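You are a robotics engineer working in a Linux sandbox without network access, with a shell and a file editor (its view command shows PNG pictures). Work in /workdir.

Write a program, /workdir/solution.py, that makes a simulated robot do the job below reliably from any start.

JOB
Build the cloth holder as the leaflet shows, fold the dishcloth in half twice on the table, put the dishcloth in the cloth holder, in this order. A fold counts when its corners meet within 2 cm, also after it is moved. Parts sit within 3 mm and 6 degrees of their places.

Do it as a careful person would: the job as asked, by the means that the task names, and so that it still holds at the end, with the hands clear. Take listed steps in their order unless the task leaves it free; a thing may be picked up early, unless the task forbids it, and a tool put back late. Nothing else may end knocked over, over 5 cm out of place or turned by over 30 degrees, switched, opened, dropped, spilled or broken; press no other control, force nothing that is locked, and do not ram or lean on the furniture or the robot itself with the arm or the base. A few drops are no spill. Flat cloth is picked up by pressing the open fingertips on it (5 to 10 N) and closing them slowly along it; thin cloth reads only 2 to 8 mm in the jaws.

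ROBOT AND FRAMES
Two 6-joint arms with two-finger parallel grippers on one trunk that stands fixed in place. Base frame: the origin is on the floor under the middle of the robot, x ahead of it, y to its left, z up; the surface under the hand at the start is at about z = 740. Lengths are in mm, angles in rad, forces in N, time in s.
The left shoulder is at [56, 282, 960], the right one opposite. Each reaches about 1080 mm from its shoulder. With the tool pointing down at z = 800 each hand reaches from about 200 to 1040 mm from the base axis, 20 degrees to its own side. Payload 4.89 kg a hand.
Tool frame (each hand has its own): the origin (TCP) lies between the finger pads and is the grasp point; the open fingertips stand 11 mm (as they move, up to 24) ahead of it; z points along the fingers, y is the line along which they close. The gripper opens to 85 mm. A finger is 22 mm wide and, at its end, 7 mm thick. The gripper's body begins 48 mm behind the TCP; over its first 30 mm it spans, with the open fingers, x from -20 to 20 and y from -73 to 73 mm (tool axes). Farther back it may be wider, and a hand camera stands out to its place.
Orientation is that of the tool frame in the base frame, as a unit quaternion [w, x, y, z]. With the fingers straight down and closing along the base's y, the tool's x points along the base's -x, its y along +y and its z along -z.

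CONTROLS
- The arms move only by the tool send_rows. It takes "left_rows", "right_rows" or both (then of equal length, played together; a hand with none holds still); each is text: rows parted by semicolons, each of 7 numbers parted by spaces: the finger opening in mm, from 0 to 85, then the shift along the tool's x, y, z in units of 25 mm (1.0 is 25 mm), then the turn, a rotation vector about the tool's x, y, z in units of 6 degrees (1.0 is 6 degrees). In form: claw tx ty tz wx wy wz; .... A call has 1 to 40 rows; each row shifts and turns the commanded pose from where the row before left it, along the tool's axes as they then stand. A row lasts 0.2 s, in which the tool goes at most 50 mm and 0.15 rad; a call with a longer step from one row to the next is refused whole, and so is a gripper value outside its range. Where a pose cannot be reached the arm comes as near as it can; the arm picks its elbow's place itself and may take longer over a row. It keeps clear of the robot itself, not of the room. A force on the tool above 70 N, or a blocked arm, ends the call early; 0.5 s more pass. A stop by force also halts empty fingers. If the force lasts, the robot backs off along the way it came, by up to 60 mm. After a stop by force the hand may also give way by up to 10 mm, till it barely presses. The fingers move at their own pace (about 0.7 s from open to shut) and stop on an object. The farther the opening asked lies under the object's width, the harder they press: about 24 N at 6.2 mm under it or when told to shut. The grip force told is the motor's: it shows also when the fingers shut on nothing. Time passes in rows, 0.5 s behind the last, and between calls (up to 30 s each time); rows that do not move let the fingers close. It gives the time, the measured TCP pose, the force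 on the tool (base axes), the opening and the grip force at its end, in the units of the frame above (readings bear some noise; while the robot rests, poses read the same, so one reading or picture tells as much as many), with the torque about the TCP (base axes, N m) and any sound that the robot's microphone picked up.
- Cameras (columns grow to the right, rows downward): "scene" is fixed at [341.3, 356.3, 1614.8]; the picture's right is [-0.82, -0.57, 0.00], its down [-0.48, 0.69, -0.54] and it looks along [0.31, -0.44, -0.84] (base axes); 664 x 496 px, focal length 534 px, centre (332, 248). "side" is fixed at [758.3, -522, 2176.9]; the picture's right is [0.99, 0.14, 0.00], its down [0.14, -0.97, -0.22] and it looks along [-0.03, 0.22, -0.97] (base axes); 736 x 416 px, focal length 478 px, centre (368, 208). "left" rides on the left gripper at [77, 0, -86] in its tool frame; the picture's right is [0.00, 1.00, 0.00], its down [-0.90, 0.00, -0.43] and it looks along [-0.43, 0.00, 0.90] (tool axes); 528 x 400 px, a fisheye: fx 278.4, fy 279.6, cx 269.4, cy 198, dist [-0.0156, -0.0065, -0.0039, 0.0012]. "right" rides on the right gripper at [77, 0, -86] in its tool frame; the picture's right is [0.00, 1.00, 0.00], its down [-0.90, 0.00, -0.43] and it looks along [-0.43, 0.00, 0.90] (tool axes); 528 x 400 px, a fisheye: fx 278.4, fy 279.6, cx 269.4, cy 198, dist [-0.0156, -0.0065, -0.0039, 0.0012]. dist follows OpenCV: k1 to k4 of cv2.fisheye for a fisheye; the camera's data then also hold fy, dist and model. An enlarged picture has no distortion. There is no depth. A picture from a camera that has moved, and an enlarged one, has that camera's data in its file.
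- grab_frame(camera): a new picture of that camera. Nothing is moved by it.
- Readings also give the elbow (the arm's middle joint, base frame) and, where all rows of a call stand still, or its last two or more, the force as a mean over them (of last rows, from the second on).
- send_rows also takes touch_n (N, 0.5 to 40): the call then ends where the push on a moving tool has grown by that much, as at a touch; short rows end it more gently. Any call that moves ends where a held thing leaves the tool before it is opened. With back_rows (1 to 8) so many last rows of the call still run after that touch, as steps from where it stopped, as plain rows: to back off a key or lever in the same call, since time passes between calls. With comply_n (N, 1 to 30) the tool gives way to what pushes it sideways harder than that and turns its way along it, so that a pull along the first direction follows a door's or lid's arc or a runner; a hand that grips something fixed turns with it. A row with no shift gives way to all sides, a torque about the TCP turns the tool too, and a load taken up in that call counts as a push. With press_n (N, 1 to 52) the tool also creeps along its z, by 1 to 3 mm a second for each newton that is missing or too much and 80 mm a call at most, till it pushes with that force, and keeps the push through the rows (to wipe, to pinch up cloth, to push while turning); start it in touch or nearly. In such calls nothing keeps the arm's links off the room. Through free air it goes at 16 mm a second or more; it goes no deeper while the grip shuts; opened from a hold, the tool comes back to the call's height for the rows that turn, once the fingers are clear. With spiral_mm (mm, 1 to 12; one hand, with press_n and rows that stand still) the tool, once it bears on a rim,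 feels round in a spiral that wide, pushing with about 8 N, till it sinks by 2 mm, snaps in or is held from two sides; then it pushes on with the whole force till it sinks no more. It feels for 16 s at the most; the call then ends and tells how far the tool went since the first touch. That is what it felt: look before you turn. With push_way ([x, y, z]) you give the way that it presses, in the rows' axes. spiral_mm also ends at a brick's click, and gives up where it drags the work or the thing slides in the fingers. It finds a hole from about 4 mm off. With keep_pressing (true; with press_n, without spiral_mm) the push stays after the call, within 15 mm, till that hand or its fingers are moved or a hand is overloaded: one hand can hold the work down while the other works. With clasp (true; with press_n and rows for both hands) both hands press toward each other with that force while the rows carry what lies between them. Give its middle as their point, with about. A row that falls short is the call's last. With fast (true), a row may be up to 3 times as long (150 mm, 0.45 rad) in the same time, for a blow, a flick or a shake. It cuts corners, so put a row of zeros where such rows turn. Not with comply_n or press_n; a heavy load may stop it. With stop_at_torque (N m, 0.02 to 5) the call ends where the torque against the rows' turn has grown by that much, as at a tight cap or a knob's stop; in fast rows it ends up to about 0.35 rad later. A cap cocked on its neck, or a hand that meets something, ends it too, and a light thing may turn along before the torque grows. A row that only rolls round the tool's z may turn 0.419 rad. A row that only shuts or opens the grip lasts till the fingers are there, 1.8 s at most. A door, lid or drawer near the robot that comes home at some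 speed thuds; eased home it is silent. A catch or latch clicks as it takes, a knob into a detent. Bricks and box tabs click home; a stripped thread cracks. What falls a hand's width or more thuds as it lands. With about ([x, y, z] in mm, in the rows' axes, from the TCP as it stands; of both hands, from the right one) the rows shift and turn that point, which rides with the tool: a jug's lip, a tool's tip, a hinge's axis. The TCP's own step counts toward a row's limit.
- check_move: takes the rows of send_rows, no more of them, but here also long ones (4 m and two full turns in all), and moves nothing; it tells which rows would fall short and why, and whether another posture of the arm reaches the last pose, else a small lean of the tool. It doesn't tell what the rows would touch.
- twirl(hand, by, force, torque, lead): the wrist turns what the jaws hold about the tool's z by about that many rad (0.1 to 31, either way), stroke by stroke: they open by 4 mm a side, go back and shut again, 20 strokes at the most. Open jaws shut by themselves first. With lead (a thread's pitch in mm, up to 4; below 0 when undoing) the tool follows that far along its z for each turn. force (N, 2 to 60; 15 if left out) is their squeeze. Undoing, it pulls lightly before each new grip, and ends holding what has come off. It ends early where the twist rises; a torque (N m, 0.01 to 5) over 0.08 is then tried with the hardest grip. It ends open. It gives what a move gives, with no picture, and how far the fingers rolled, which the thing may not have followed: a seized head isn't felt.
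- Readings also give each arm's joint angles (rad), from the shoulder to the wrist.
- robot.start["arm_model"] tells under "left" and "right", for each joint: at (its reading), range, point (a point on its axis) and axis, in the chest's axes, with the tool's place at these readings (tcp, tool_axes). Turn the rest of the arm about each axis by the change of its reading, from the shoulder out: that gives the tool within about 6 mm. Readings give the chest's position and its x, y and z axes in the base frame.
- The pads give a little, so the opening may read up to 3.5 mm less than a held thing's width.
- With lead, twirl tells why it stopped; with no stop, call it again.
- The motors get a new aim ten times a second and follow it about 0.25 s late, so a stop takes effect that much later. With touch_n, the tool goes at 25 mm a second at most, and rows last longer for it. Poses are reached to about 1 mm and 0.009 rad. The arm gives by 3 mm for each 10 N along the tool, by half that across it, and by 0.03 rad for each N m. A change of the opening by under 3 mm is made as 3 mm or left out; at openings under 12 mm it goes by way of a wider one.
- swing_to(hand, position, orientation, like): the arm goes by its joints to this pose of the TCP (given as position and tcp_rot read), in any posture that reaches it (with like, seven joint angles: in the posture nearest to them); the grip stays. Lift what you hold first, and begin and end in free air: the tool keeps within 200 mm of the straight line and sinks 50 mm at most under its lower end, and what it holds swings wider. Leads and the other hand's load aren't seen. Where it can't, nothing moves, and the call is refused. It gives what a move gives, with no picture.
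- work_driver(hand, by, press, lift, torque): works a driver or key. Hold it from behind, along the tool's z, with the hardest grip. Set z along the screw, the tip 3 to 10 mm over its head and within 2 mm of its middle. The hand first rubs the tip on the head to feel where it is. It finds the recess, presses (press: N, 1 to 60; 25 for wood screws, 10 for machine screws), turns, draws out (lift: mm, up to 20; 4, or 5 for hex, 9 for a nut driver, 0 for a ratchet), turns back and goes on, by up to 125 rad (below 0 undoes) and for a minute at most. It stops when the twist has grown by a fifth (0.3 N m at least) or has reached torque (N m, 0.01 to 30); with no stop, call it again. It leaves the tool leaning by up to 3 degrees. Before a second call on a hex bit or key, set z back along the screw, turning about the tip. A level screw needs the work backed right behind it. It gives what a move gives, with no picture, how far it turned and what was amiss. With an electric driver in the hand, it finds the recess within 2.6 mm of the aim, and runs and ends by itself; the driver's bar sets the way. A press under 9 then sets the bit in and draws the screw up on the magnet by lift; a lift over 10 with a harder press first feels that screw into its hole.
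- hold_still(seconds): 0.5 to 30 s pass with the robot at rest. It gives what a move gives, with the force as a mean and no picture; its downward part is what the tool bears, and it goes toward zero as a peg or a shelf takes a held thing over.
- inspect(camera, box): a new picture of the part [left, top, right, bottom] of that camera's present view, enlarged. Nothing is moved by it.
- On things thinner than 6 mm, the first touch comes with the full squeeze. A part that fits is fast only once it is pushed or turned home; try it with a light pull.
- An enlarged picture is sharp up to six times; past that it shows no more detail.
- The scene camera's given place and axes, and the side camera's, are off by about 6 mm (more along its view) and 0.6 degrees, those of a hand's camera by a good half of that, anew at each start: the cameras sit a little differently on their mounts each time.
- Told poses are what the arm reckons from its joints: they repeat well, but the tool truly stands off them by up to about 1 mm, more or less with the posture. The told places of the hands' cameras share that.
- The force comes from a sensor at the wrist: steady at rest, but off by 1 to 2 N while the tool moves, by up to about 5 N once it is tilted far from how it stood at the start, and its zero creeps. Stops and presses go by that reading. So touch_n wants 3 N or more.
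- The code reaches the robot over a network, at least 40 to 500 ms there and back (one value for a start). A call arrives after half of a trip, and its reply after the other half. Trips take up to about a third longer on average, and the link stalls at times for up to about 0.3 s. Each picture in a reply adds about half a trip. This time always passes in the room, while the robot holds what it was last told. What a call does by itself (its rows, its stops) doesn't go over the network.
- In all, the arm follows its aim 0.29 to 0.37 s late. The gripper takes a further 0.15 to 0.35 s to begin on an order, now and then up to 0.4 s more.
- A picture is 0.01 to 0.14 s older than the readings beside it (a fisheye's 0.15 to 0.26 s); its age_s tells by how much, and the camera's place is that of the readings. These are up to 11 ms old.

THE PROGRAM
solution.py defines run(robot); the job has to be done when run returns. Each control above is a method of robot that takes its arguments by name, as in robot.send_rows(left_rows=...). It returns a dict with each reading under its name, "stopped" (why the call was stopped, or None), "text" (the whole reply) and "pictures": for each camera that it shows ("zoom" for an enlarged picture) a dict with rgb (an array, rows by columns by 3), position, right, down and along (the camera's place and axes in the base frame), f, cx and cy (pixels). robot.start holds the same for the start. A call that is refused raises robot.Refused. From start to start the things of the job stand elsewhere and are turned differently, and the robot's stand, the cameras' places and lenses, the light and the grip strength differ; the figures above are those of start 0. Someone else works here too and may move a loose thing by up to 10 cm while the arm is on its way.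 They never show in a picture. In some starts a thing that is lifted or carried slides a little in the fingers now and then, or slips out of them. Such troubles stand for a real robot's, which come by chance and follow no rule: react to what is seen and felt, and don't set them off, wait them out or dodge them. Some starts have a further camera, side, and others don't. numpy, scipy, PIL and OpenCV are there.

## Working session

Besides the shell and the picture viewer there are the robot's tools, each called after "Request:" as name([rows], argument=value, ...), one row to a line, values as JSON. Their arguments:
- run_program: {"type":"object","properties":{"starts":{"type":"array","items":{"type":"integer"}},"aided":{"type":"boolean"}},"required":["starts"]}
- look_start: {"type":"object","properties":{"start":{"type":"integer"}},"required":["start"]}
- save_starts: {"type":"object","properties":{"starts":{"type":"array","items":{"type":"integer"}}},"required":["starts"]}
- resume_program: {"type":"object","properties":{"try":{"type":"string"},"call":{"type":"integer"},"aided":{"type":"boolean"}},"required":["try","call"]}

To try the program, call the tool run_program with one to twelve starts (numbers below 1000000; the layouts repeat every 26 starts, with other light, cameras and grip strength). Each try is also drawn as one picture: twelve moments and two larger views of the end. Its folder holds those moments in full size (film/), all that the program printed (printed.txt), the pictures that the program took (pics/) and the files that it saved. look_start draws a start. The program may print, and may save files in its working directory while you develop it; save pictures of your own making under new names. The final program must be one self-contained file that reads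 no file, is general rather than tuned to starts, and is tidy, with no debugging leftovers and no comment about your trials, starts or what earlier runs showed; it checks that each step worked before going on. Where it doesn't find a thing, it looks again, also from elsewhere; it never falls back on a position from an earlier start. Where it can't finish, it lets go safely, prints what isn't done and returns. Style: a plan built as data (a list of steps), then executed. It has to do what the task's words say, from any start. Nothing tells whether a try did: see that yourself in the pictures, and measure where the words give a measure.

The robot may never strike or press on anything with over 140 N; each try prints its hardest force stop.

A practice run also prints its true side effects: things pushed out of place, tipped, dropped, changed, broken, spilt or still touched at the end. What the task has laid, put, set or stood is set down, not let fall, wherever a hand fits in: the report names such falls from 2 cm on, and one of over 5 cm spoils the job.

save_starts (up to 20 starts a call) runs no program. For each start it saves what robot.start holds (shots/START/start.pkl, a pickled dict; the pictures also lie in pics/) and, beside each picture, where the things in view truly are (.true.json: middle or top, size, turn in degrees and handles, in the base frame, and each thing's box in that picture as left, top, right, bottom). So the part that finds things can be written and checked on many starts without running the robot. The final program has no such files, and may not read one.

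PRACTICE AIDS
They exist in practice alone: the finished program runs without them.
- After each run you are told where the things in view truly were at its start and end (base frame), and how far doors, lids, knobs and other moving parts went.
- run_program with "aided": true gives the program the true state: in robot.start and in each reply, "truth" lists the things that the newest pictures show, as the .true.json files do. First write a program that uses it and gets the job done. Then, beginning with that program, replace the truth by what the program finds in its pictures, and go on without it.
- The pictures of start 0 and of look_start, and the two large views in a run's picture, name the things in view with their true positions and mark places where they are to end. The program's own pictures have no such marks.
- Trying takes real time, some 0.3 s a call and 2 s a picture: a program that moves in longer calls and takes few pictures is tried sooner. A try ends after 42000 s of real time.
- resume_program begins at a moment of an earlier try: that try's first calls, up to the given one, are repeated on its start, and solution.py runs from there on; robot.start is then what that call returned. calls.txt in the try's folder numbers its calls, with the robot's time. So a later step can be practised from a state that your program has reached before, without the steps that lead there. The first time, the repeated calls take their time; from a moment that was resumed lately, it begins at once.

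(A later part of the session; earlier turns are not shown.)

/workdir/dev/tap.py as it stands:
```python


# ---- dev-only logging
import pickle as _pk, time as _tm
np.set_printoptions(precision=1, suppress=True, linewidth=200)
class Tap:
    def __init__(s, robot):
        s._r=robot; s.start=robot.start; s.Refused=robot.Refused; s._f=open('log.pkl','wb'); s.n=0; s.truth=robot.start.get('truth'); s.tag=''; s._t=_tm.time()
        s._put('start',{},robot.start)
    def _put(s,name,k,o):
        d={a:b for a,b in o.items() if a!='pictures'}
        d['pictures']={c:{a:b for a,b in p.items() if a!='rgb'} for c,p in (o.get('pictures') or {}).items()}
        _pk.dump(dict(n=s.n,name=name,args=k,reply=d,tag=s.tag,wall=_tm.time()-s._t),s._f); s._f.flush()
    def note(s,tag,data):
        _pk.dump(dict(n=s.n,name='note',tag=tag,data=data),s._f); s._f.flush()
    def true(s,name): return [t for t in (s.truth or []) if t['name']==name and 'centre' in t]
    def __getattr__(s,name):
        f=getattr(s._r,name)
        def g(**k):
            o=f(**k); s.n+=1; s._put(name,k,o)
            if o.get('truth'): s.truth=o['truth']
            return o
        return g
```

```bash
cd /workdir/dev; cat src/c_bench.py src/e_cloth.py
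```

```text
# ---------------------------------------------------------------- what is known of the table

class Bench:
    """The robot together with what it has last seen of the things on the table."""

    def __init__(self, robot):
        self.arms = Arms(robot)
        self.edge = None        # x of the table's front edge
        self.cloth = None       # the cloth's top layer
        self.hem_yaw = 0.0      # the turn of its bottom layer
        self.folds = 0
        self.board = None       # the middle of the board that the parts come on
        self.base = None
        self.home = None        # where the base is to stand
        self.posts = []         # loose standing posts
        self.rails = []         # loose rails
        self.filled = set()     # the sockets that have got their posts
        self.railed = set()     # the sides that have got their rails
        self.lost = []          # where parts went missing, the latest first

    def nearer_hand(self, point):
        return min(HANDS, key=lambda hand: flat_distance(self.arms.shoulder[hand], point))

    def reaches(self, hand, point):
        return self.arms.slack(hand, at_height(point, TABLE + 130), pointing_down()) > 0

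    def taker(self, point):
        """The hand that is to take something at a point: the left one if it reaches there."""
        for hand in HANDS:
            if self.reaches(hand, point):
                return hand
        raise Trouble('a part is out of reach')

    def socket(self, corner):
        return self.base.at(SOCKET * corner[0], SOCKET * corner[1])

    def search(self, finder, first_places, distance, name):
        """Looks at the likeliest places and then all over the work area until the finder finds something."""
        sweep = [at_height((self.edge + x, self.cloth.middle[1] + y), TABLE)
                 for x in (130, 300) for y in (-250, 0, 250, -500, 500)]
        for place in [place for place in first_places if place is not None] + sweep:
            place = at_height(place, BOARD)
            view = self.arms.look(self.nearer_hand(place), place, 0.48 * distance, distance)
            found = finder(view, place)
            if found:
                return found
        raise Trouble('no %s was found' % name)


def survey(bench):
    """Finds the cloth, the table's edge, the holder's base and the board from high above."""
    arms = bench.arms
    seen_at = spot_cloth(arms.first_view.values())
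    for x, y in ((650, 0), (850, 0), (500, 0), (650, -200), (650, 200), (750, 0)):
        middle = np.array([x, y, CLOTH_TOP]) if seen_at is None else seen_at
        arms.follow({hand: arms.way_over(hand, *arms.viewpoint(hand, middle + (0, aside, 0), 560), TABLE + 320)
                     for hand, aside in zip(HANDS, (170, -280))})
        pictures = {hand: arms.snap(hand).lens for hand in HANDS}
        seen_at = spot_cloth([View(pictures[hand], arms.mount[hand]) for hand in HANDS])
        if seen_at is not None and flat_distance(seen_at, middle) < 30:
            break
    else:
        raise Trouble('the dishcloth was not found')
    arms.white = {hand: table_white(View(pictures[hand], arms.mount[hand])) for hand in HANDS}
    views = [View(pictures[hand], arms.mount[hand], arms.white[hand]) for hand in HANDS]
    bench.cloth = find_cloth(views[:1], seen_at, 260)
    bench.edge = find_table_edge(views, seen_at)
    if bench.cloth is None or bench.edge is None:
        raise Trouble('the outline of the dishcloth or the edge of the table was not seen')
    bench.board, bench.home = spot_board(views, bench.edge), base_goal(bench)
    bench.base = find_base(views[:1], seen_at + (0, 250, 0), (350, 400)) or find_base(views, seen_at, (350, 800))
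    if bench.base is None:
        bench.base = bench.search(lambda view, place: find_base([view], place, 350), [], 500, 'base')


def locate_base(bench):
    """Looks at the base from above, searches for it if it is gone, and returns the view."""
    for _ in range(3):
        expected = bench.base.position
        view = bench.arms.look('left', expected, 190, 380)
        bench.base = (find_base([view], expected, 280) or
                      bench.search(lambda view, place: find_base([view], place, 350), [expected], 500, 'base'))
        if flat_distance(bench.base.position, expected) < 45:
            return view
    raise Trouble('the base does not stay in view')


def calibrate(bench, hand):
    """Works out how a hand's camera really sits, from three views of the base."""
    if hand == 'left':
        locate_base(bench)
    base = base_part(bench.base.position, bench.base.yaw)
    views = [bench.arms.look(hand, base.position, 170, distance, yaw, slant)
             for distance, yaw, slant in ((260, -1.3, 0.15), (360, 0, 0), (260, 1.3, 0.15))]
    fit([base], views, (8, 5, 3, 2), bench.arms.mount[hand])
    if base.support < 0.45:
        bench.arms.mount[hand][:] = 0
        make_room(bench)
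        raise Trouble('the views of the base do not agree')


# ---------------------------------------------------------------- making room

CORNERS = ((1, 1), (-1, 1), (1, -1), (-1, -1))      # along the base's axes: back or front, left or right
RELAY = (-1, -1)            # the socket that both hands reach
FOLDING_ROOM = 50.0         # between the cloth and the holder
NEAREST_HOME = 610.0        # the least x of the holder at which a slanting hand can back out of it


def base_goal(bench):
    """Where the base is square to the table, clear of the cloth and within reach of both hands."""
    cloth_side = np.percentile(bench.cloth.outline[:, 1], 90) + HEM
    return base_part((max(bench.edge + BASE_HALF + 35, NEAREST_HOME), cloth_side + FOLDING_ROOM + BASE_HALF), 0)


def base_gap(bench, points):
    """How far points are from the base; below zero where they lie over it."""
    return np.abs(((points - bench.base.position) @ bench.base.axes)[..., :2]).max(axis=-1) - BASE_HALF


def pin_cloth(bench):
    """Holds the cloth down with the right hand beside the place where it touches the base, if it does."""
    arms, cloth = bench.arms, bench.cloth
    touching = cloth.outline[base_gap(bench, cloth.outline) < HEM + 12]
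    if arms.pinning or not len(touching):
        return
    spots = np.linspace(touching.mean(axis=0), 2 * cloth.middle - touching.mean(axis=0), 60)
    spot = spots[np.argmax(np.minimum(base_gap(bench, spots), 62))]
    arms.travel('right', at_height(spot, TABLE + 45), pointing_down(np.pi / 2), claw=85)
    arms.lower('right', at_height(spot, TABLE + 5))
    if arms.position('right')[2] > FLOOR + tip_ahead(85) - 3:
        raise Trouble('something lies where the dishcloth is to be held')
    arms.grip(['right'], [85] * 4, press_n=25, keep_pressing=True)
    arms.pinning = 'right'


def unpin_cloth(bench):
    if bench.arms.pinning:
        bench.arms.pinning = None
        bench.arms.rise('right')
        locate_cloth(bench)


def drag_base(bench, corner, goal):
    """Takes the base by a socket and slides it toward a pose."""
    arms, yaw = bench.arms, wrap(bench.base.yaw, np.pi / 2)
    swing = np.clip(wrap(goal.yaw - bench.base.yaw), -0.8, 0.8)
    start = bench.socket(corner) + 26.5 * UP
    end = goal.at(SOCKET * corner[0], SOCKET * corner[1], 26.5)
    arms.travel('left', start + 65 * UP, pointing_down(yaw), claw=52)
    if arms.lower('left', start, step=5):
        raise Trouble('something is in the way at the socket')
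    arms.grip(['left'], [35, 0])
    if abs(arms.width('left') - 22) < 4 and arms.play(arms.tracks({'left': [(end, pointing_down(yaw + swing))]}, 8)):
        bench.base = goal
    arms.grip(['left'], [52])


def slide_base(bench, goal, tolerance=14):
    for _ in range(8):
        locate_base(bench)
        shifts = {corner: flat_distance(goal.at(SOCKET * corner[0], SOCKET * corner[1]), bench.socket(corner))
                  for corner in CORNERS}
        if max(shifts.values()) < tolerance:
            return unpin_cloth(bench)
        pin_cloth(bench)
        free = [corner for corner in CORNERS if bench.reaches('left', bench.socket(corner))
                and not (bench.arms.pinning and bench.socket(corner)[1] < bench.base.position[1] + 20)]
        if not free:
            raise Trouble('no socket is free to take the base by')
        drag_base(bench, max(free, key=shifts.get), goal)
    raise Trouble('the base does not come to its place')


def make_room(bench):
    """Slides the base to its place; if the cloth hangs on to it, the base is pulled farther aside first."""
    slide_base(bench, bench.home)
    if base_gap(bench, bench.cloth.outline).min() < HEM + 8:
        slide_base(bench, base_part(bench.home.at(0, 30), 0))
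        raise Trouble('the dishcloth hung on to the base')


def locate_cloth(bench):
    """Looks from above at the cloth's top layer and at the table's edge before it."""
    middle, level, distance = bench.cloth.middle, CLOTH_LEVELS[bench.folds], (440, 420, 300)[bench.folds]
    for extra in (0, 100, 100, 100):
        view = bench.arms.look('right', at_height(middle, level), 0.48 * (distance + extra), distance + extra)
        sheet = find_cloth([view], at_height(middle, level), 280)
        if sheet:
            bench.cloth = sheet
            edge = find_table_edge([view], np.array([bench.edge + 25, sheet.middle[1], TABLE]))
            if edge is not None and abs(edge - bench.edge) < 15:
                bench.edge = edge
            return
        middle, = bench.search(lambda view, place: [spot for spot in [spot_cloth([view])] if spot is not None],
                               [middle], 560, 'dishcloth')
    raise Trouble('the outline of the dishcloth was not seen')


# ---------------------------------------------------------------- the dishcloth

FOLDED_SIDES = ((CLOTH_SIDE,) * 4, (299, 154, 308, 156), (147, 148, 134, 142))      # of the top layer, by folds
SIDE_PLAY = (None, (14, 12, 14, 12), (12, 26, 20, 20))      # beyond this, corners miss each other by over 2 cm
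OVERHANG = 16.0             # how far the folded cloth stands over the table's edge to be taken
LAYING_WAY = ((60, 190), (60, 135), (40, 103), (-10, 65), (-47, 28), (-50, 15))     # fingertips: depth, height


def holds_cloth(arms, hand):
    return arms.claw[hand] == 0 and arms.width(hand) > 2.6


def stroke(bench, hand, spot, yaw, end, end_yaw, opening):
    """Presses the fingertips lightly on the cloth and draws it along."""
    arms = bench.arms
    arms.travel(hand, spot + 45 * UP, pointing_down(yaw), claw=opening)
    if not arms.lower(hand, at_height(spot, TABLE + 10)):
        raise Trouble('the fingers did not come down on the dishcloth')
    arms.grip([hand], [opening] * 3, press_n=4)
    arms.play(arms.tracks({hand: [(at_height(end, arms.position(hand)[2]), pointing_down(end_yaw))]}, 8), press_n=4)


def smooth_cloth(bench):
    """Strokes outward the corner of the open cloth that has drawn in the most."""
    cloth = bench.cloth
    square = cloth.middle + np.array([(x, y, 0) for x, y in Sheet.ORDER]) @ turn(-cloth.yaw * UP) * CLOTH_SIDE / 2
    corner, place = max(zip(cloth.corners, square), key=lambda pair: (pair[1] - pair[0]) @ (pair[1] - cloth.middle))
    outward = unit(place - cloth.middle)
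    pull = place - corner + 20 * unit(place - corner) + 8 * outward
    spot = corner - 30 * outward
    stroke(bench, bench.nearer_hand(spot), spot, 0, spot + pull, 0, 20)


def slide_cloth(bench, margin):
    """Draws the cloth until it lies smooth and square beside the holder, a margin inside the table's edge."""
    for _ in range(7):
        locate_cloth(bench)
        cloth = bench.cloth
        near = cloth.corners[:2].mean(axis=0)
        leftmost = bench.base.position[1] - BASE_HALF - FOLDING_ROOM - cloth.sides[0] / 2
        goal = np.array([bench.edge + margin, np.clip(near[1], leftmost - 10 - 30 * bench.folds, leftmost), near[2]])
        off = max(abs(goal[0] - near[0]), goal[0] - cloth.corners[1, 0])
        if off > 5.5 or abs(goal[1] - near[1]) > 12 or abs(cloth.yaw) > 0.07:
            inset = 70 if bench.folds else 45
            stroke(bench, 'right', near + inset * heading(cloth.yaw), cloth.yaw, goal + (inset, 0, 0), 0, 70)
            cloth.middle += goal - near
        elif not bench.folds and cloth.sides.min() < CLOTH_SIDE - 9:
            smooth_cloth(bench)
        else:
            return
    raise Trouble('the dishcloth does not come to lie smooth in its place')


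def pinch(bench, spots, yaw, opening):
    """Presses open fingertips on the cloth and closes them along it; a hand leans where it could not reach."""
    arms, ways = bench.arms, {}
    for hand, spot in spots.items():
        leans = sorted(np.arange(-0.5, 0.51, 0.05), key=abs)
        poses = [by_tips(at_height(spot, TABLE + 30), pointing_down(yaw, lean, yaw), opening) for lean in leans]
        ways[hand] = arms.way_over(hand, *max(poses, key=lambda pose: min(arms.slack(hand, *pose), -18)))
    arms.follow(ways, claw=opening)
    for hand in spots:
        arms.lower(hand, arms.position(hand) - 35 * UP)
    arms.grip(spots, [opening] * 2 + list(np.linspace(opening, 0, 8)) + [0] * 2, press_n=7 + bench.folds)
    if not all(holds_cloth(arms, hand) for hand in spots):
        raise Trouble('the dishcloth was not pinched')


def lay_over(bench, ends, yaw, outward):
    """Swings pinched cloth over to where the fingertips are to end and draws the open fingers out from it."""
    arms, arcs = bench.arms, {}
    for hand, end in ends.items():
        position, axes = arms.pose(hand)
        start = position + tip_ahead(0) * axes[:, 2]
        twist = Rotation.from_matrix(axes.T @ pointing_down(yaw, 0.6, outward)).as_rotvec()
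        arcs[hand] = [by_tips(start + (end - start) * (1 - np.cos(a)) / 2 + 85 * np.sin(a) * UP,
                              axes @ turn(twist * a / np.pi)) for a in np.linspace(0, np.pi, 11)[1:]]
    if not arms.play(arms.tracks(arcs, 15)) or not all(holds_cloth(arms, hand) for hand in ends):
        reached = np.argmin([np.linalg.norm(arms.position('right') - position) for position, _ in arcs['right']])
        arms.follow({hand: way[reached::-1] for hand, way in arcs.items()}, step=15)
        raise Trouble('the dishcloth slipped from the fingers')
    opening = 30 + 5 * bench.folds
    arms.grip(ends, [opening - 15, opening, opening])
    bench.folds += 1
    bench.cloth.middle -= 58 * heading(outward)
    arms.follow({hand: [by_tips(end - back * heading(outward) + up * UP, pointing_down(yaw, 0.35, outward))
                        for back, up in ((55, 12), (58, 60))] for hand, end in ends.items()}, step=10)


def check_fold(bench):
    """Corners that miss each other make a side of the top layer longer or shorter."""
    locate_cloth(bench)
    if (np.abs(bench.cloth.sides - FOLDED_SIDES[bench.folds]) > SIDE_PLAY[bench.folds]).any():
        raise Trouble('the corners of the dishcloth do not meet')


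def first_fold(bench):
    """Folds the far half of the cloth onto the near half, a corner in each hand."""
    if bench.folds == 0:
        slide_cloth(bench, 0)
        near_left, near_right, far_right, far_left = bench.cloth.corners
        yaw = bench.hem_yaw = bench.cloth.yaw
        frame = turn(yaw * UP)
        pinch(bench, {'left': far_left + frame @ (-18, -24, 0), 'right': far_right + frame @ (-18, 24, 0)},
              yaw + np.pi / 2, 46)
        lay_over(bench, {'left': near_left + frame @ (52, -32, 17), 'right': near_right + frame @ (65, 24, 17)},
                 yaw + np.pi / 2, yaw)
    check_fold(bench)


def second_fold(bench):
    """Folds the left half of the cloth onto the right half."""
    if bench.folds == 1:
        locate_cloth(bench)
        near_left, yaw = bench.cloth.corners[0], bench.hem_yaw
        frame = turn(yaw * UP)
        pinch(bench, {'right': near_left + frame @ (72, -17, 0)}, yaw, 50)
        lay_over(bench, {'right': near_left + frame @ (73, 70 - bench.cloth.sides[0], 16)}, yaw, yaw + np.pi / 2)
    check_fold(bench)


def carry_cloth(bench):
    """Takes the folded cloth by its faces at the table's edge and lays it into the holder."""
    arms = bench.arms
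    slide_cloth(bench, -OVERHANG)
    locate_base(bench)
    tips = np.array([bench.edge + 11, bench.cloth.corners[1, 1] + 54, TABLE + 10])
    grasp, axes = by_tips(tips, pointing_down(-np.pi / 2, np.pi / 4))
    arms.travel('left', grasp + (-17, 0, -12), axes, claw=80, step=25)
    arms.move('left', grasp + (7, 0, -12), step=10)
    arms.grip(['left'], [66])
    arms.move('left', grasp, step=5)
    arms.grip(['left'], [35, 0])
    if not holds_cloth(arms, 'left'):
        raise Trouble('the folded dishcloth was not gripped')
    way = [by_tips(bench.base.at(depth, -15, height), bench.base.axes @ axes) for depth, height in LAYING_WAY]
    arms.follow({'left': [(grasp + (20, 0, 70), axes), (grasp + (90, 0, 215), axes), way[0]]}, step=25)
    arms.follow({'left': way[1:]}, step=15)
    position, axes = arms.pose('left')
    upper = axes[:, 1] * np.sign(axes[2, 1])
    arms.play({'left': [(position + upper * (opening - 10) / 2, axes, opening) for opening in (20, 30, 40, 50, 50)]})
    arms.move('left', arms.position('left') + bench.base.axes @ (-50, 0, 32), step=6)


def stow_cloth(bench):
    """Brings the folded cloth into the holder, and nudges it if it lies against a side."""
    for _ in range(4):
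        cloth = find_cloth([locate_base(bench)], bench.base.at(0, 0, 23), 170)
        if cloth is None or base_gap(bench, cloth.middle) > 0:
            carry_cloth(bench)
        elif base_gap(bench, cloth.corners).max() > -15:
            stroke(bench, 'left', cloth.middle, cloth.yaw, bench.base.position, bench.base.yaw, 50)
        else:
            return
    raise Trouble('the dishcloth does not lie in the holder')
```

```bash
cd /workdir/dev; cat src/d_build.py; cat mk.sh nobuild.py; ls; ls ../runs | tail -20
```

```text
# ---------------------------------------------------------------- the posts

POST_GRIP = 44.0            # height of the TCP over the foot of a post that it holds


def holds_part(arms, hand):
    return arms.claw[hand] == 0 and abs(arms.width(hand) - BAR) < 2.5


def check_post(bench, hand, foot):
    """Hovers over a place and returns the post that stands there, if one does."""
    bench.arms.travel(hand, foot + (12, 0, 125), pointing_down(), foot[2] + 125, claw=40)
    view = bench.arms.snap(hand, foot + 40 * UP, 45)
    posts = find_standing_posts([view], foot, 12)
    if not posts:
        return None
    level = FLOOR if base_gap(bench, foot) < 0 else BOARD if posts[0].position[2] > TABLE + 4 else TABLE
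    post = post_part(at_height(posts[0].position, level))
    fit([post], [view], (2.5, 1.5, 1.2))
    return post if post.support > 0.45 else None


def carrying_height(bench, start, end):
    """How high the TCP has to be to carry a post between two places; low unless another post is in the way."""
    way = np.linspace(start, end, 100)
    others = [post.position for post in bench.posts] + [bench.socket(corner) for corner in bench.filled]
    return TABLE + 95 if all(flat_distance(way.T, other).min() > 38 for other in others) else TRAVEL


def sight_socket(bench, hand, corner, height):
    """Carries a post to just behind a socket and corrects the base's pose from there."""
    arms = bench.arms
    for _ in range(2):
        arms.travel(hand, at_height(bench.socket(corner) + (12, 0, 0), TABLE + 95), pointing_down(), height, step=35)
        base = Part(base_edges, bench.base.position, bench.base.axes, (3, 3, 0, 0, 0, 0.002))
        fit([base], [arms.snap(hand, bench.socket(corner) - (10, 0, 0), 70)], (4, 2, 1.2))
        if base.support > 0.4:
            bench.base = base
            return
        locate_base(bench)
        height = TRAVEL
    raise Trouble('the socket was not seen')


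def seat_post(bench, hand, seat, axes):
    """Sets a held post down with the TCP at the seat, feeling round for the socket if it meets the rim."""
    arms = bench.arms
    arms.move(hand, seat + (SOCKET_DEPTH + 8) * UP, axes, step=15)
    arms.lower(hand, seat - 4 * UP, axes)
    for feeling in ({}, {'spiral_mm': 4}, {'spiral_mm': 8}):
        if arms.position(hand)[2] > seat[2] + 9:
            arms.grip([hand], [0] * 5, press_n=10, push_way=list(-axes[2]), **feeling)
    if arms.position(hand)[2] > seat[2] + 9 or not holds_part(arms, hand):
        raise Trouble('the post did not go into its socket')
    arms.grip([hand], [40])


def lay_post_on_cloth(bench, hand, middle, yaw, spot):
    """Takes a fallen post by its sides or, where the fingers find no room there, by its ends."""
    arms = bench.arms
    for along, aside in ((0, 0), (16, 0), (-16, 0), (0, 8), (0, -8)):
        twist, wide, narrow = (np.pi / 2, POST_LENGTH + 10, POST_LENGTH - 7) if aside else (0, BAR + 10, 0)
        over = at_height(middle + turn(yaw * UP) @ (along, aside, 0), TABLE + 65)
        hand_yaw = wrap(yaw + twist, np.pi)
        arms.travel(hand, over, pointing_down(hand_yaw), claw=wide)
        arms.lower(hand, at_height(over, TABLE + 5))
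        arms.move(hand, arms.position(hand) + 2 * UP)
        arms.grip([hand], [wide - 6, narrow])
        if arms.width(hand) > narrow + 4:
            break
        arms.grip([hand], [wide])
    else:
        raise Trouble('the fallen post was not gripped')
    arms.grip([hand], [0])
    crosswise = pointing_down(np.copysign(np.pi / 2 - twist, hand_yaw))
    arms.travel(hand, at_height(spot, TABLE + 50), crosswise, carrying_height(bench, middle, spot) - 35, step=35)
    arms.lower(hand, at_height(spot, TABLE + 10))
    arms.grip([hand], [wide + 5])


def stand_up(bench, spot):
    """Takes the post that lies on the cloth with slanting fingers and sets it upright in the relay socket."""
    arms = bench.arms
    seen = find_post_on_cloth(arms.look('right', spot, 70, 200), spot)
    if seen is None:
        raise Trouble('the post does not lie on the dishcloth')
    foot, yaw = seen
    slanting, upright = pointing_down(yaw, -np.pi / 4, yaw), pointing_down(np.pi / 2, np.pi / 4, np.pi / 2)
    grasp, _ = by_tips(foot + 26.5 * heading(yaw), slanting, BAR)
    arms.travel('right', grasp + 20 * UP, slanting, claw=26)
    arms.lower('right', grasp - 12 * UP)
    arms.move('right', arms.position('right') + 2 * UP)
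    arms.grip(['right'], [18, 0])
    if not holds_part(arms, 'right'):
        raise Trouble('the lying post was not gripped')
    seat = bench.socket(RELAY) + upright @ slanting.T @ (arms.position('right') - foot)
    arms.follow({'right': arms.way_over('right', at_height(spot, TABLE + 90), upright, TABLE + 70)})
    arms.move('right', at_height(seat, TABLE + 100), step=35)
    seat_post(bench, 'right', seat, upright)
    arms.move('right', arms.position('right') - 45 * upright[:, 2], step=15)
    return post_part(bench.socket(RELAY))


def spare_post(bench):
    """A loose standing post; one that has fallen over is stood up first."""
    sockets = [bench.socket(corner) for corner in bench.filled]

    def fallen(view, place, half):
        return [(middle, yaw) for middle, yaw in find_lying_posts([view], place, half)
                if middle[0] > bench.edge and not view.in_line(middle, [socket + 34 * UP for socket in sockets])]

    def finder(view, place):
        standing = [post for post in find_standing_posts([view], place, 170)
                    if all(flat_distance(post.position, socket) > 15 for socket in sockets)]
        if standing:
            return standing
        for guess, _ in fallen(view, place, 210):
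            hand, spot = bench.taker(guess), bench.cloth.middle - (70, 30, 0)
            for middle, yaw in fallen(bench.arms.look(hand, guess, 85, 220), guess, 70):
                lay_post_on_cloth(bench, hand, middle, yaw, spot)
                return [stand_up(bench, spot)]
        return None

    if not bench.posts:
        places = [bench.base.position, bench.board, *bench.lost] if bench.lost else [bench.board]
        bench.posts = bench.search(finder, places, 380, 'loose post')
    return min(bench.posts, key=lambda post: flat_distance(post.position, bench.socket(RELAY)))


def move_post(bench, hand, post, corner):
    arms, expected = bench.arms, post.position
    post = check_post(bench, hand, expected)
    if post is None:
        bench.lost.insert(0, expected)
        raise Trouble('the post is no longer where it was seen')
    grasp = post.at(0, 0, POST_GRIP)
    arms.move(hand, grasp + 52 * UP, pointing_down())
    if arms.lower(hand, grasp, step=5):
        raise Trouble('something is in the way at the post')
    arms.grip([hand], [20, 0])
    if not holds_part(arms, hand):
        raise Trouble('the post was not gripped')
    hold = (arms.position(hand) - post.position) * (1, 0, 1)
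    sight_socket(bench, hand, corner, carrying_height(bench, post.position, bench.socket(corner)))
    seat_post(bench, hand, bench.socket(corner) + hold, pointing_down())


def fit_post(bench, corner):
    """Brings a post into a socket, by way of the relay socket if no hand reaches both."""
    slide_base(bench, bench.home, 30)
    post = spare_post(bench)
    bench.posts.remove(post)
    hand = bench.taker(post.position)
    if not bench.reaches(hand, bench.socket(corner)):
        move_post(bench, hand, post, RELAY)
        hand, post = 'left', post_part(bench.socket(RELAY))
    if flat_distance(post.position, bench.socket(corner)) > 6:
        move_post(bench, hand, post, corner)
    post = check_post(bench, hand, bench.socket(corner))
    if post is None or flat_distance(post.position, bench.socket(corner)) > 6:
        bench.lost.insert(0, bench.socket(corner))
        raise Trouble('no post stands in the socket')
    bench.filled.add(corner)


# ---------------------------------------------------------------- the rails

RAIL_GRIP = 13.0            # height of the TCP over the top of a rail that it holds
RAIL_OFFSET = 20.0          # from a rail's middle to the grip that puts one eye under the camera


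def aligned(rail, yaw):
    """The rail, told from the end that makes its x point most nearly along a bearing."""
    return rail_part(rail.position, rail.axes * (1 if np.cos(rail.yaw - yaw) > 0 else (-1, -1, 1)))


def settled(rail, views):
    """A rail fitted to the views; with more than one view, either end may also rest on the holder."""
    eye, guesses = views[0].eye, []
    for heights in ((20, 20), (20, 75), (75, 20), (75, 75))[:1 if len(views) == 1 else 4]:
        ends = [eye + (rail.at(x) - eye) * (eye[2] - TABLE - height) / (eye[2] - rail.position[2])
                for x, height in zip((-SOCKET, SOCKET), heights)]
        pitch = -np.arcsin(unit(ends[1] - ends[0])[2])
        guesses.append(rail_part(np.mean(ends, axis=0), turn(bearing(ends[1] - ends[0]) * UP) @ turn((0, pitch, 0))))
    return best_fit(guesses, views)


def loose_rails(bench, views, place):
    mounted = [rail_seat(bench, side).position for side in bench.railed]
    rails = [settled(rail, views) for rail in find_rails(views[:1], at_height(place, TABLE + 20), 260)
             if not views[0].in_line(rail.position, mounted)]
    return [rail for rail in rails if rail.support > 0.3]


def spare_rail(bench):
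    if not bench.rails:
        bench.rails = bench.search(lambda view, place: loose_rails(bench, [view], place),
                                   [bench.board, *bench.lost], 500, 'loose rail')
    return max(bench.rails, key=lambda rail: rail.position[1])


def rail_seat(bench, side):
    """The pose of the rail on a side of the holder: left (0, 1), right (0, -1) or back (1, 0)."""
    top = bench.base.at(SOCKET * side[0], SOCKET * side[1], POST_THICK + BAR * (1 + side[0]))
    return rail_part(top, turn((bench.base.yaw - side[0] * np.pi / 2) * UP))


def free_grip(view, rail):
    """Where along a rail the fingers find room on both sides."""
    top = Map([view], rail.position, 130, 1)
    along, across, _ = np.moveaxis((top.points - rail.position) @ rail.axes, -1, 0)
    blocked = (top.rail | top.cloth * (top.cloth[abs(across) < 30].mean() < 0.5)) & (abs(abs(across) - 20) < 7)
    return min(np.arange(-70, 71, 10), key=lambda x: blocked[abs(along - x) < 17].sum() + abs(x + RAIL_OFFSET))


def pick_rail(bench, hand, rail, yaw):
    """Grips a rail with the hand turned as nearly to a yaw as it lies; returns its pose in the tool's frame."""
    arms = bench.arms
    bench.rails.remove(rail)
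    expected, rail = rail.position, aligned(rail, yaw)
    views = [arms.look(hand, expected, 140, 320, rail.yaw)]
    if base_gap(bench, expected) < 110:
        views.append(arms.look(hand, expected, 140, 320, rail.yaw - np.copysign(np.pi / 2, rail.yaw), 0.3))
    rail = min(loose_rails(bench, views, expected), key=lambda rail: flat_distance(rail.position, expected),
               default=None)
    if rail is None or flat_distance(rail.position, expected) > 25:
        bench.lost.insert(0, expected)
        raise Trouble('the rail is no longer where it was seen')
    rail = aligned(rail, yaw)
    along, axes = free_grip(views[0], rail), pointing_down(rail.yaw)
    arms.travel(hand, rail.at(along) + 50 * UP, axes, claw=32)
    rail.play = np.array([3, 3, 1, 0, 0.003, 0.02])
    fit([rail], [arms.snap(hand, rail.at(along - 50), 70)], (3, 2))
    if rail.support < 0.3:
        raise Trouble('the rail was moved')
    grasp = at_height(rail.at(along), max(rail.at(along)[2], TABLE + BAR) + RAIL_GRIP)
    if arms.lower(hand, grasp, pointing_down(rail.yaw), step=5):
        if arms.position(hand)[2] > grasp[2] + 7:
            raise Trouble('something is in the way at the rail')
        arms.move(hand, arms.position(hand) + 2 * UP, claw=17)
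        arms.lower(hand, grasp)
    arms.grip([hand], [17, 0])
    if not holds_part(arms, hand):
        raise Trouble('the rail was not gripped')
    position, axes = arms.pose(hand)
    return rail_part((rail.position - position) @ axes, axes.T @ rail.axes)


def sight_held_rail(arms, hand, held):
    """Measures anew how a rail lies in the hand."""
    position, axes = arms.pose(hand)
    pitch = np.arcsin(held.axes[2, 0])
    rail = Part(rail_edges, position + axes @ (held.position * (1, 0, 1)),
                axes @ pointing_down() @ turn((0, pitch, 0)), (20, 1, 3, 0, 0.03, 0.005))
    fit([rail], [arms.snap(hand, position + axes @ (62, 0, RAIL_GRIP), 55)], (7, 3, 1.5, 1))
    return rail_part((rail.position - position) @ axes, axes.T @ rail.axes) if rail.support > 0.5 else None


def lay_rail_on_cloth(bench, hand, held):
    """Puts a held rail down where both hands reach it."""
    arms = bench.arms
    yaw = np.pi / 2 * np.round(bearing(-arms.pose(hand)[1][:, 0]) / (np.pi / 2))
    middle = bench.cloth.middle + ((-20, 70, 0) if abs(np.sin(yaw)) < 0.5 else (-70, 20, 0))
    axes = pointing_down(yaw)
    spot = at_height(middle - axes @ held.position, CLOTH_TOP + BAR + RAIL_GRIP)
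    height = TRAVEL if base_gap(bench, arms.position(hand)) < 60 else TABLE + 75
    arms.travel(hand, spot + 22 * UP, axes, height, step=35)
    arms.lower(hand, spot - 3 * UP)
    arms.grip([hand], [32])
    bench.rails.append(rail_part(at_height(middle, CLOTH_TOP + BAR), turn(yaw * UP)))


def seat_rail(bench, side, held):
    """Lowers the rail in the left hand over its two posts; tells whether it went home."""
    arms = bench.arms
    for missed in (False, True):
        if missed:
            locate_base(bench)
        seat, height = rail_seat(bench, side), TABLE + 125
        arms.travel('left', at_height(seat.at(-RAIL_OFFSET), height), pointing_down(seat.yaw), height, step=35)
        held = sight_held_rail(arms, 'left', held)
        if held is None:
            return False
        axes = seat.axes @ held.axes.T
        home = seat.position - axes @ held.position
        over = home + (FLOOR + POST_LENGTH + BAR + 6 - seat.position[2]) * UP
        arms.move('left', over, axes, step=10)
        touched = arms.lower('left', home - 4 * UP, axes)
        if arms.position('left')[2] > home[2] + 2:
            arms.grip(['left'], [0] * 3, press_n=12, spiral_mm=3)
        if touched and arms.position('left')[2] < home[2] + 2.5 and holds_part(arms, 'left'):
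            return True
        arms.move('left', at_height(arms.position('left'), over[2]), step=5)
    return False


def rail_sits(bench, side):
    view = locate_base(bench)
    seat = rail_seat(bench, side)
    rail = Part(rail_edges, seat.position, seat.axes, (20, 20, 8, 0, 0, 0.2))
    fit([rail], [view])
    return rail.support > 0.42 and all(np.linalg.norm(rail.at(x) - seat.at(x)) < 8 for x in (-SOCKET, SOCKET))


def fit_rail(bench, side):
    """Brings a rail onto a side of the holder, by way of the cloth if the left hand cannot take it well."""
    for _ in range(4):
        if rail_sits(bench, side):
            bench.railed.add(side)
            return
        rail = spare_rail(bench)
        hand = bench.taker(rail.position)
        held = pick_rail(bench, hand, rail, -0.6 if hand == 'left' else 0.2)
        if hand == 'left' and abs(held.position[0] + RAIL_OFFSET) < 12 and seat_rail(bench, side, held):
            bench.arms.grip([hand], [32])
        else:
            lay_rail_on_cloth(bench, hand, held)
    raise Trouble('the rail does not go onto its posts')
#!/bin/sh
cd /workdir
if [ "$1" = final ]; then cat dev/src/*.py > solution.py; else cat dev/src/*.py dev/tap.py dev/hook.py "$@" > solution.py; fi
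python3 -m pyflakes solution.py 2>/dev/null; python3 -c "compile(open('solution.py').read(),'s','exec')"; wc -l solution.py

PLAN[:]=[s for s in PLAN if s[1] not in (fit_post,fit_rail)]
cal.pkl
cl.py
colstat.py
drop.py
e1.py
e10.py
e11.py
e12.py
e13.py
e14.py
e15.py
e16.py
e2.py
e3.py
e4.py
e5.py
e6.py
e7.py
e8.py
e9.py
ed.py
f2.py
f3.py
fast.py
fs.py
geo.py
hk.py
hook.py
lay.py
lg.py
mk.sh
nobuild.py
nocloth.py
res.py
sheet.py
shim.py
show.py
sm.py
src
t1.py
t2.py
t3.py
t4.py
t5.py
t6.py
t7.py
t8.py
tap.py
tile.py
truths.py
v.py
xc.py
xd.py
xe.py
xlib.py
031_start76
031_start77
032_start68
033_start68
034_start79
034_start80
034_start82
034_start83
034_start85
034_start87
034_start88
034_start94
035_start80
035_start81
035_start84
035_start86
035_start89
035_start90
035_start91
035_start95
```

```bash
cd /workdir/dev; cat cl.py fs.py f3.py res.py ed.py; python cl.py 035_start84
```

```text
from lg import *
def own(e):
    t=true(e,'dishcloth'); return np.array(t[0]['own_corners']) if t else None
def fmt(C): return ' '.join('(%d,%d,%d)'%tuple(c-(0,0,740)) for c in np.round(C))
if __name__=='__main__':
  for run in sys.argv[1:]:
    L=load(run); print('==',run); last=None; C=None
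    for e in L:
        if e['name']=='note':
            if e['tag']=='cloth' and e['data']['corners'] is not None and on: print('     seen',fmt(e['data']['corners']))
            continue
        on=e['tag'].startswith(('fold','lay','end')); r=e['reply']; C=own(e)
        if not on: last=C; continue
        hs=[h for h in('left','right') if h+'_rows' in e['args']]
        if C is not None and (last is None or np.abs(C-last).max()>1.5) or (r.get('stopped') and 'as much' not in r['stopped']):
            print(e['n'],' '.join('%s(%d,%d,%d)w%.1f'%(h[0],*(np.array(r[h+'_position'])-(0,0,740)),r[h+'_width']) for h in hs),'|',fmt(C) if C is not None else '',r.get('stopped') if 'as much' not in (r.get('stopped') or 'as much') else '')
            last=C
from lg import *
from cl import own
import glob
A=[]
for run in sorted(sum((glob.glob('/workdir/runs/'+a+'_*') for a in sys.argv[1:]),[])):
    try: L=load(run)
    except Exception: continue
    R=[e for e in L if e['name']!='note']
    def first(tag):
        for e in R:
            if e['tag'].startswith(tag) and own(e) is not None: return own(e)
    a,b,c=first('fold it'),first('lay it'),first('take the')
    if a is None or b is None or c is None: continue
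    row=np.hstack([(a[3]-a[0])[:2],(a[2]-a[1])[:2],(b[[0,2,3]]-b[1])[:,:2].ravel(),(c[[0,2,3]]-c[1])[:,:2].ravel()])
    d=lambda C:max(np.hypot(*(p-q)[:2]) for p in C for q in C)
    A.append(row); print(run[-13:].ljust(13),'f1 L(%3d,%3d) R(%3d,%3d) | f2 C0(%3d,%3d) C2(%3d,%3d) C3(%3d,%3d) | end (%3d,%3d) (%3d,%3d) (%3d,%3d)'%tuple(row),'max %.0f %.0f'%(d(b),d(c)))
print(np.mean(A,0)); print(np.std(A,0))
from lg import *
from cl import own
import glob
X=[]
for run in sorted(sum((glob.glob('/workdir/runs/'+a+'_*') for a in sys.argv[1:]),[])):
    try: L=load(run)
    except Exception: continue
    R=[e for e in L if e['name']!='note' and e['tag'].startswith('fold it')]
    i=[k for k,e in enumerate(R) if 'press_n' in e['args']]
    if not i: continue
    i=i[0]; b=own(R[0]); P=[pose(e,'right') for e in R[i-2:i+4]]; C=[own(e) for e in R[i:i+4]]
    T=[p+24*A[:,2] for p,A in P]
    v=(b[0]-b[1])[:2]; v/=np.linalg.norm(v); u=np.array([v[1],-v[0]]); F=np.array([u,v])
    seen=[e['data']['corners'] for e in L if e['name']=='note' and e['tag']=='cloth' and e['n']<R[i]['n']][-1]
    f=lambda d:F@d[:2]
    yaw=np.degrees(np.arctan2(*f(P[2][1][:,1])))
    row=[*f(T[0]-seen[0]),*f(T[2]-seen[0]),*f(T[4]-seen[1]),*f(T[2]-b[0]),*f(T[4]-b[1]),f(T[4]-T[2])[0],f(b[3]-b[0])[0],R[i]['reply']['right_width'],R[i+1]['reply']['right_width'],yaw,*f(C[3][1]-b[1]),*f(C[3][0]-C[3][1])]
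    X.append(row); print(run[-11:],' '.join('%6.1f'%x for x in row))
X=np.array(X)
for cols in ([10],[10,6],[10,6,11],[10,6,11,12,13,14]):
    A=np.c_[X[:,cols],np.ones(len(X))]; k=np.linalg.lstsq(A,X[:,-2],rcond=None)[0]; print(cols,np.round(k,2).tolist(),(A@k-X[:,-2]).std())
for cols in ([7,9],[7,9,10],[7,9,10,12,13]):
    A=np.c_[X[:,cols],np.ones(len(X))]; k=np.linalg.lstsq(A,X[:,-1],rcond=None)[0]; print(cols,np.round(k,2).tolist(),(A@k-X[:,-1]).std())
import sys,subprocess; sys.path.insert(0,'/workdir/dev')
from lg import *
L=load(sys.argv[1]); step=sys.argv[2]
for i,e in enumerate(L):
    if e['name']=='note' and e['tag']=='state' and next(x for x in L[i:] if x['name']!='note')['tag'].startswith(step): break
else: raise SystemExit('no step')
s=L[0]['reply']; s={k:v for k,v in s.items() if k not in('truth','text')}
open('/workdir/dev/shim.py','w').write(f'''
_S=_pk.loads({e['data']!r}); _START=_pk.loads({pickle.dumps(s)!r})
PLAN[:]=PLAN[[p[0].startswith({step!r}) for p in PLAN].index(True):]
_Bench=Bench
def Bench(robot):
    for p in _START['pictures'].values(): p['rgb']=np.zeros((400,528,3))
    robot.start=_START; b=_Bench(robot); a=b.arms; a.reading=robot.hold_still(seconds=0.5)
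    b.edge,b.board,b.filled,b.railed=_S['edge'],_S['board'],_S['filled'],_S['railed']
    b.base=base_part(*_S['base']); b.cloth=Sheet(_S['cloth']); a.mount,a.white,a.claw=_S['mount'],_S['white'],_S['claw']
    b.home=base_goal(b)
    vars(b).update(_S['extra'])
    if _S.get('home'): b.home=base_part(*_S['home'])
    return b
''')
subprocess.run(['/workdir/dev/mk.sh','dev/shim.py',*sys.argv[3:]])
print('resume',os.path.basename(e['run']),'call',e['n'])
def sub(f,a,b,n=1):
    f=f if '/' in f else __import__('glob').glob('/workdir/dev/src/'+f+'*')[0]
    s=open(f).read(); assert s.count(a)>=1,(f,a); assert n==0 or s.count(a)==1,('many',f,a); open(f,'w').write(s.replace(a,b))
== 035_start84
     seen (494,75,5) (497,-220,5) (805,-227,5) (797,76,5)
57 r(492,-82,19)w70.8 | (456,70,3) (456,-230,5) (760,-235,3) (760,65,3) 
     seen (455,69,5) (455,-232,5) (763,-236,5) (762,68,5)
63 r(491,-86,19)w70.5 | (447,65,3) (449,-236,5) (752,-236,3) (750,63,3) 
     seen (444,64,5) (448,-238,5) (755,-237,5) (752,65,5)
69 l(734,39,27)w8.4 r(736,-212,26)w7.2 | (465,67,3) (467,-235,5) (740,-235,3) (736,55,9) 
70 l(482,33,37)w3.9 r(498,-213,38)w3.9 | (465,67,3) (467,-235,5) (513,-236,21) (491,49,24) 
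71 l(481,32,37)w30.0 r(498,-213,38)w30.0 | (464,66,3) (467,-235,5) (481,-233,42) (474,49,33) 
72 l(430,32,103)w30.0 r(446,-214,104)w30.0 | (464,66,3) (467,-236,3) (468,-238,9) (462,54,10) 
     seen (461,48,14) (468,-239,14) (624,-245,14) (614,64,14)
     seen (460,49,14) (467,-240,14) (624,-245,14) (614,63,14)
80 r(531,33,29)w8.1 | (480,74,9) (466,-215,3) (467,-217,9) (472,67,20) 
81 r(536,-181,45)w7.2 | (472,-144,32) (467,-214,4) (468,-217,9) (471,-156,48) 
82 r(536,-182,45)w35.1 | (471,-140,32) (467,-214,3) (467,-217,9) (474,-227,40) 
83 r(536,-234,111)w35.1 | (475,-226,20) (466,-214,3) (467,-217,9) (474,-235,8) 
     seen (475,-74,25) (474,-227,25) (624,-216,25) (613,-75,25)
     seen (474,-74,25) (475,-227,25) (625,-216,25) (613,-75,25)
93 r(500,-78,30)w70.5 | (432,-155,20) (423,-143,-2) (423,-146,6) (430,-164,8) 
95 r(542,-75,234)w70.5 | (430,-154,19) (423,-143,-3) (422,-145,5) (429,-163,7) 
     seen (429,-5,25) (429,-156,25) (580,-144,25) (568,-3,25)
104 l(438,-101,29)w9.3 | (433,-155,25) (428,-133,10) (425,-141,14) (430,-163,16) 
105 l(649,220,218)w8.7 | (643,167,215) (637,191,200) (634,183,204) (632,164,198) 
106 l(537,225,46)w8.7 | (531,172,44) (526,194,26) (524,185,32) (529,163,33) 
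107 l(551,225,60)w50.4 | (530,173,50) (528,190,33) (527,183,38) (530,164,37) 
108 l(502,226,91)w50.4 | (521,174,34) (524,187,17) (522,183,23) (529,164,21) 
     seen (540,318,37) (520,172,37) (679,171,37) (684,313,37)
```

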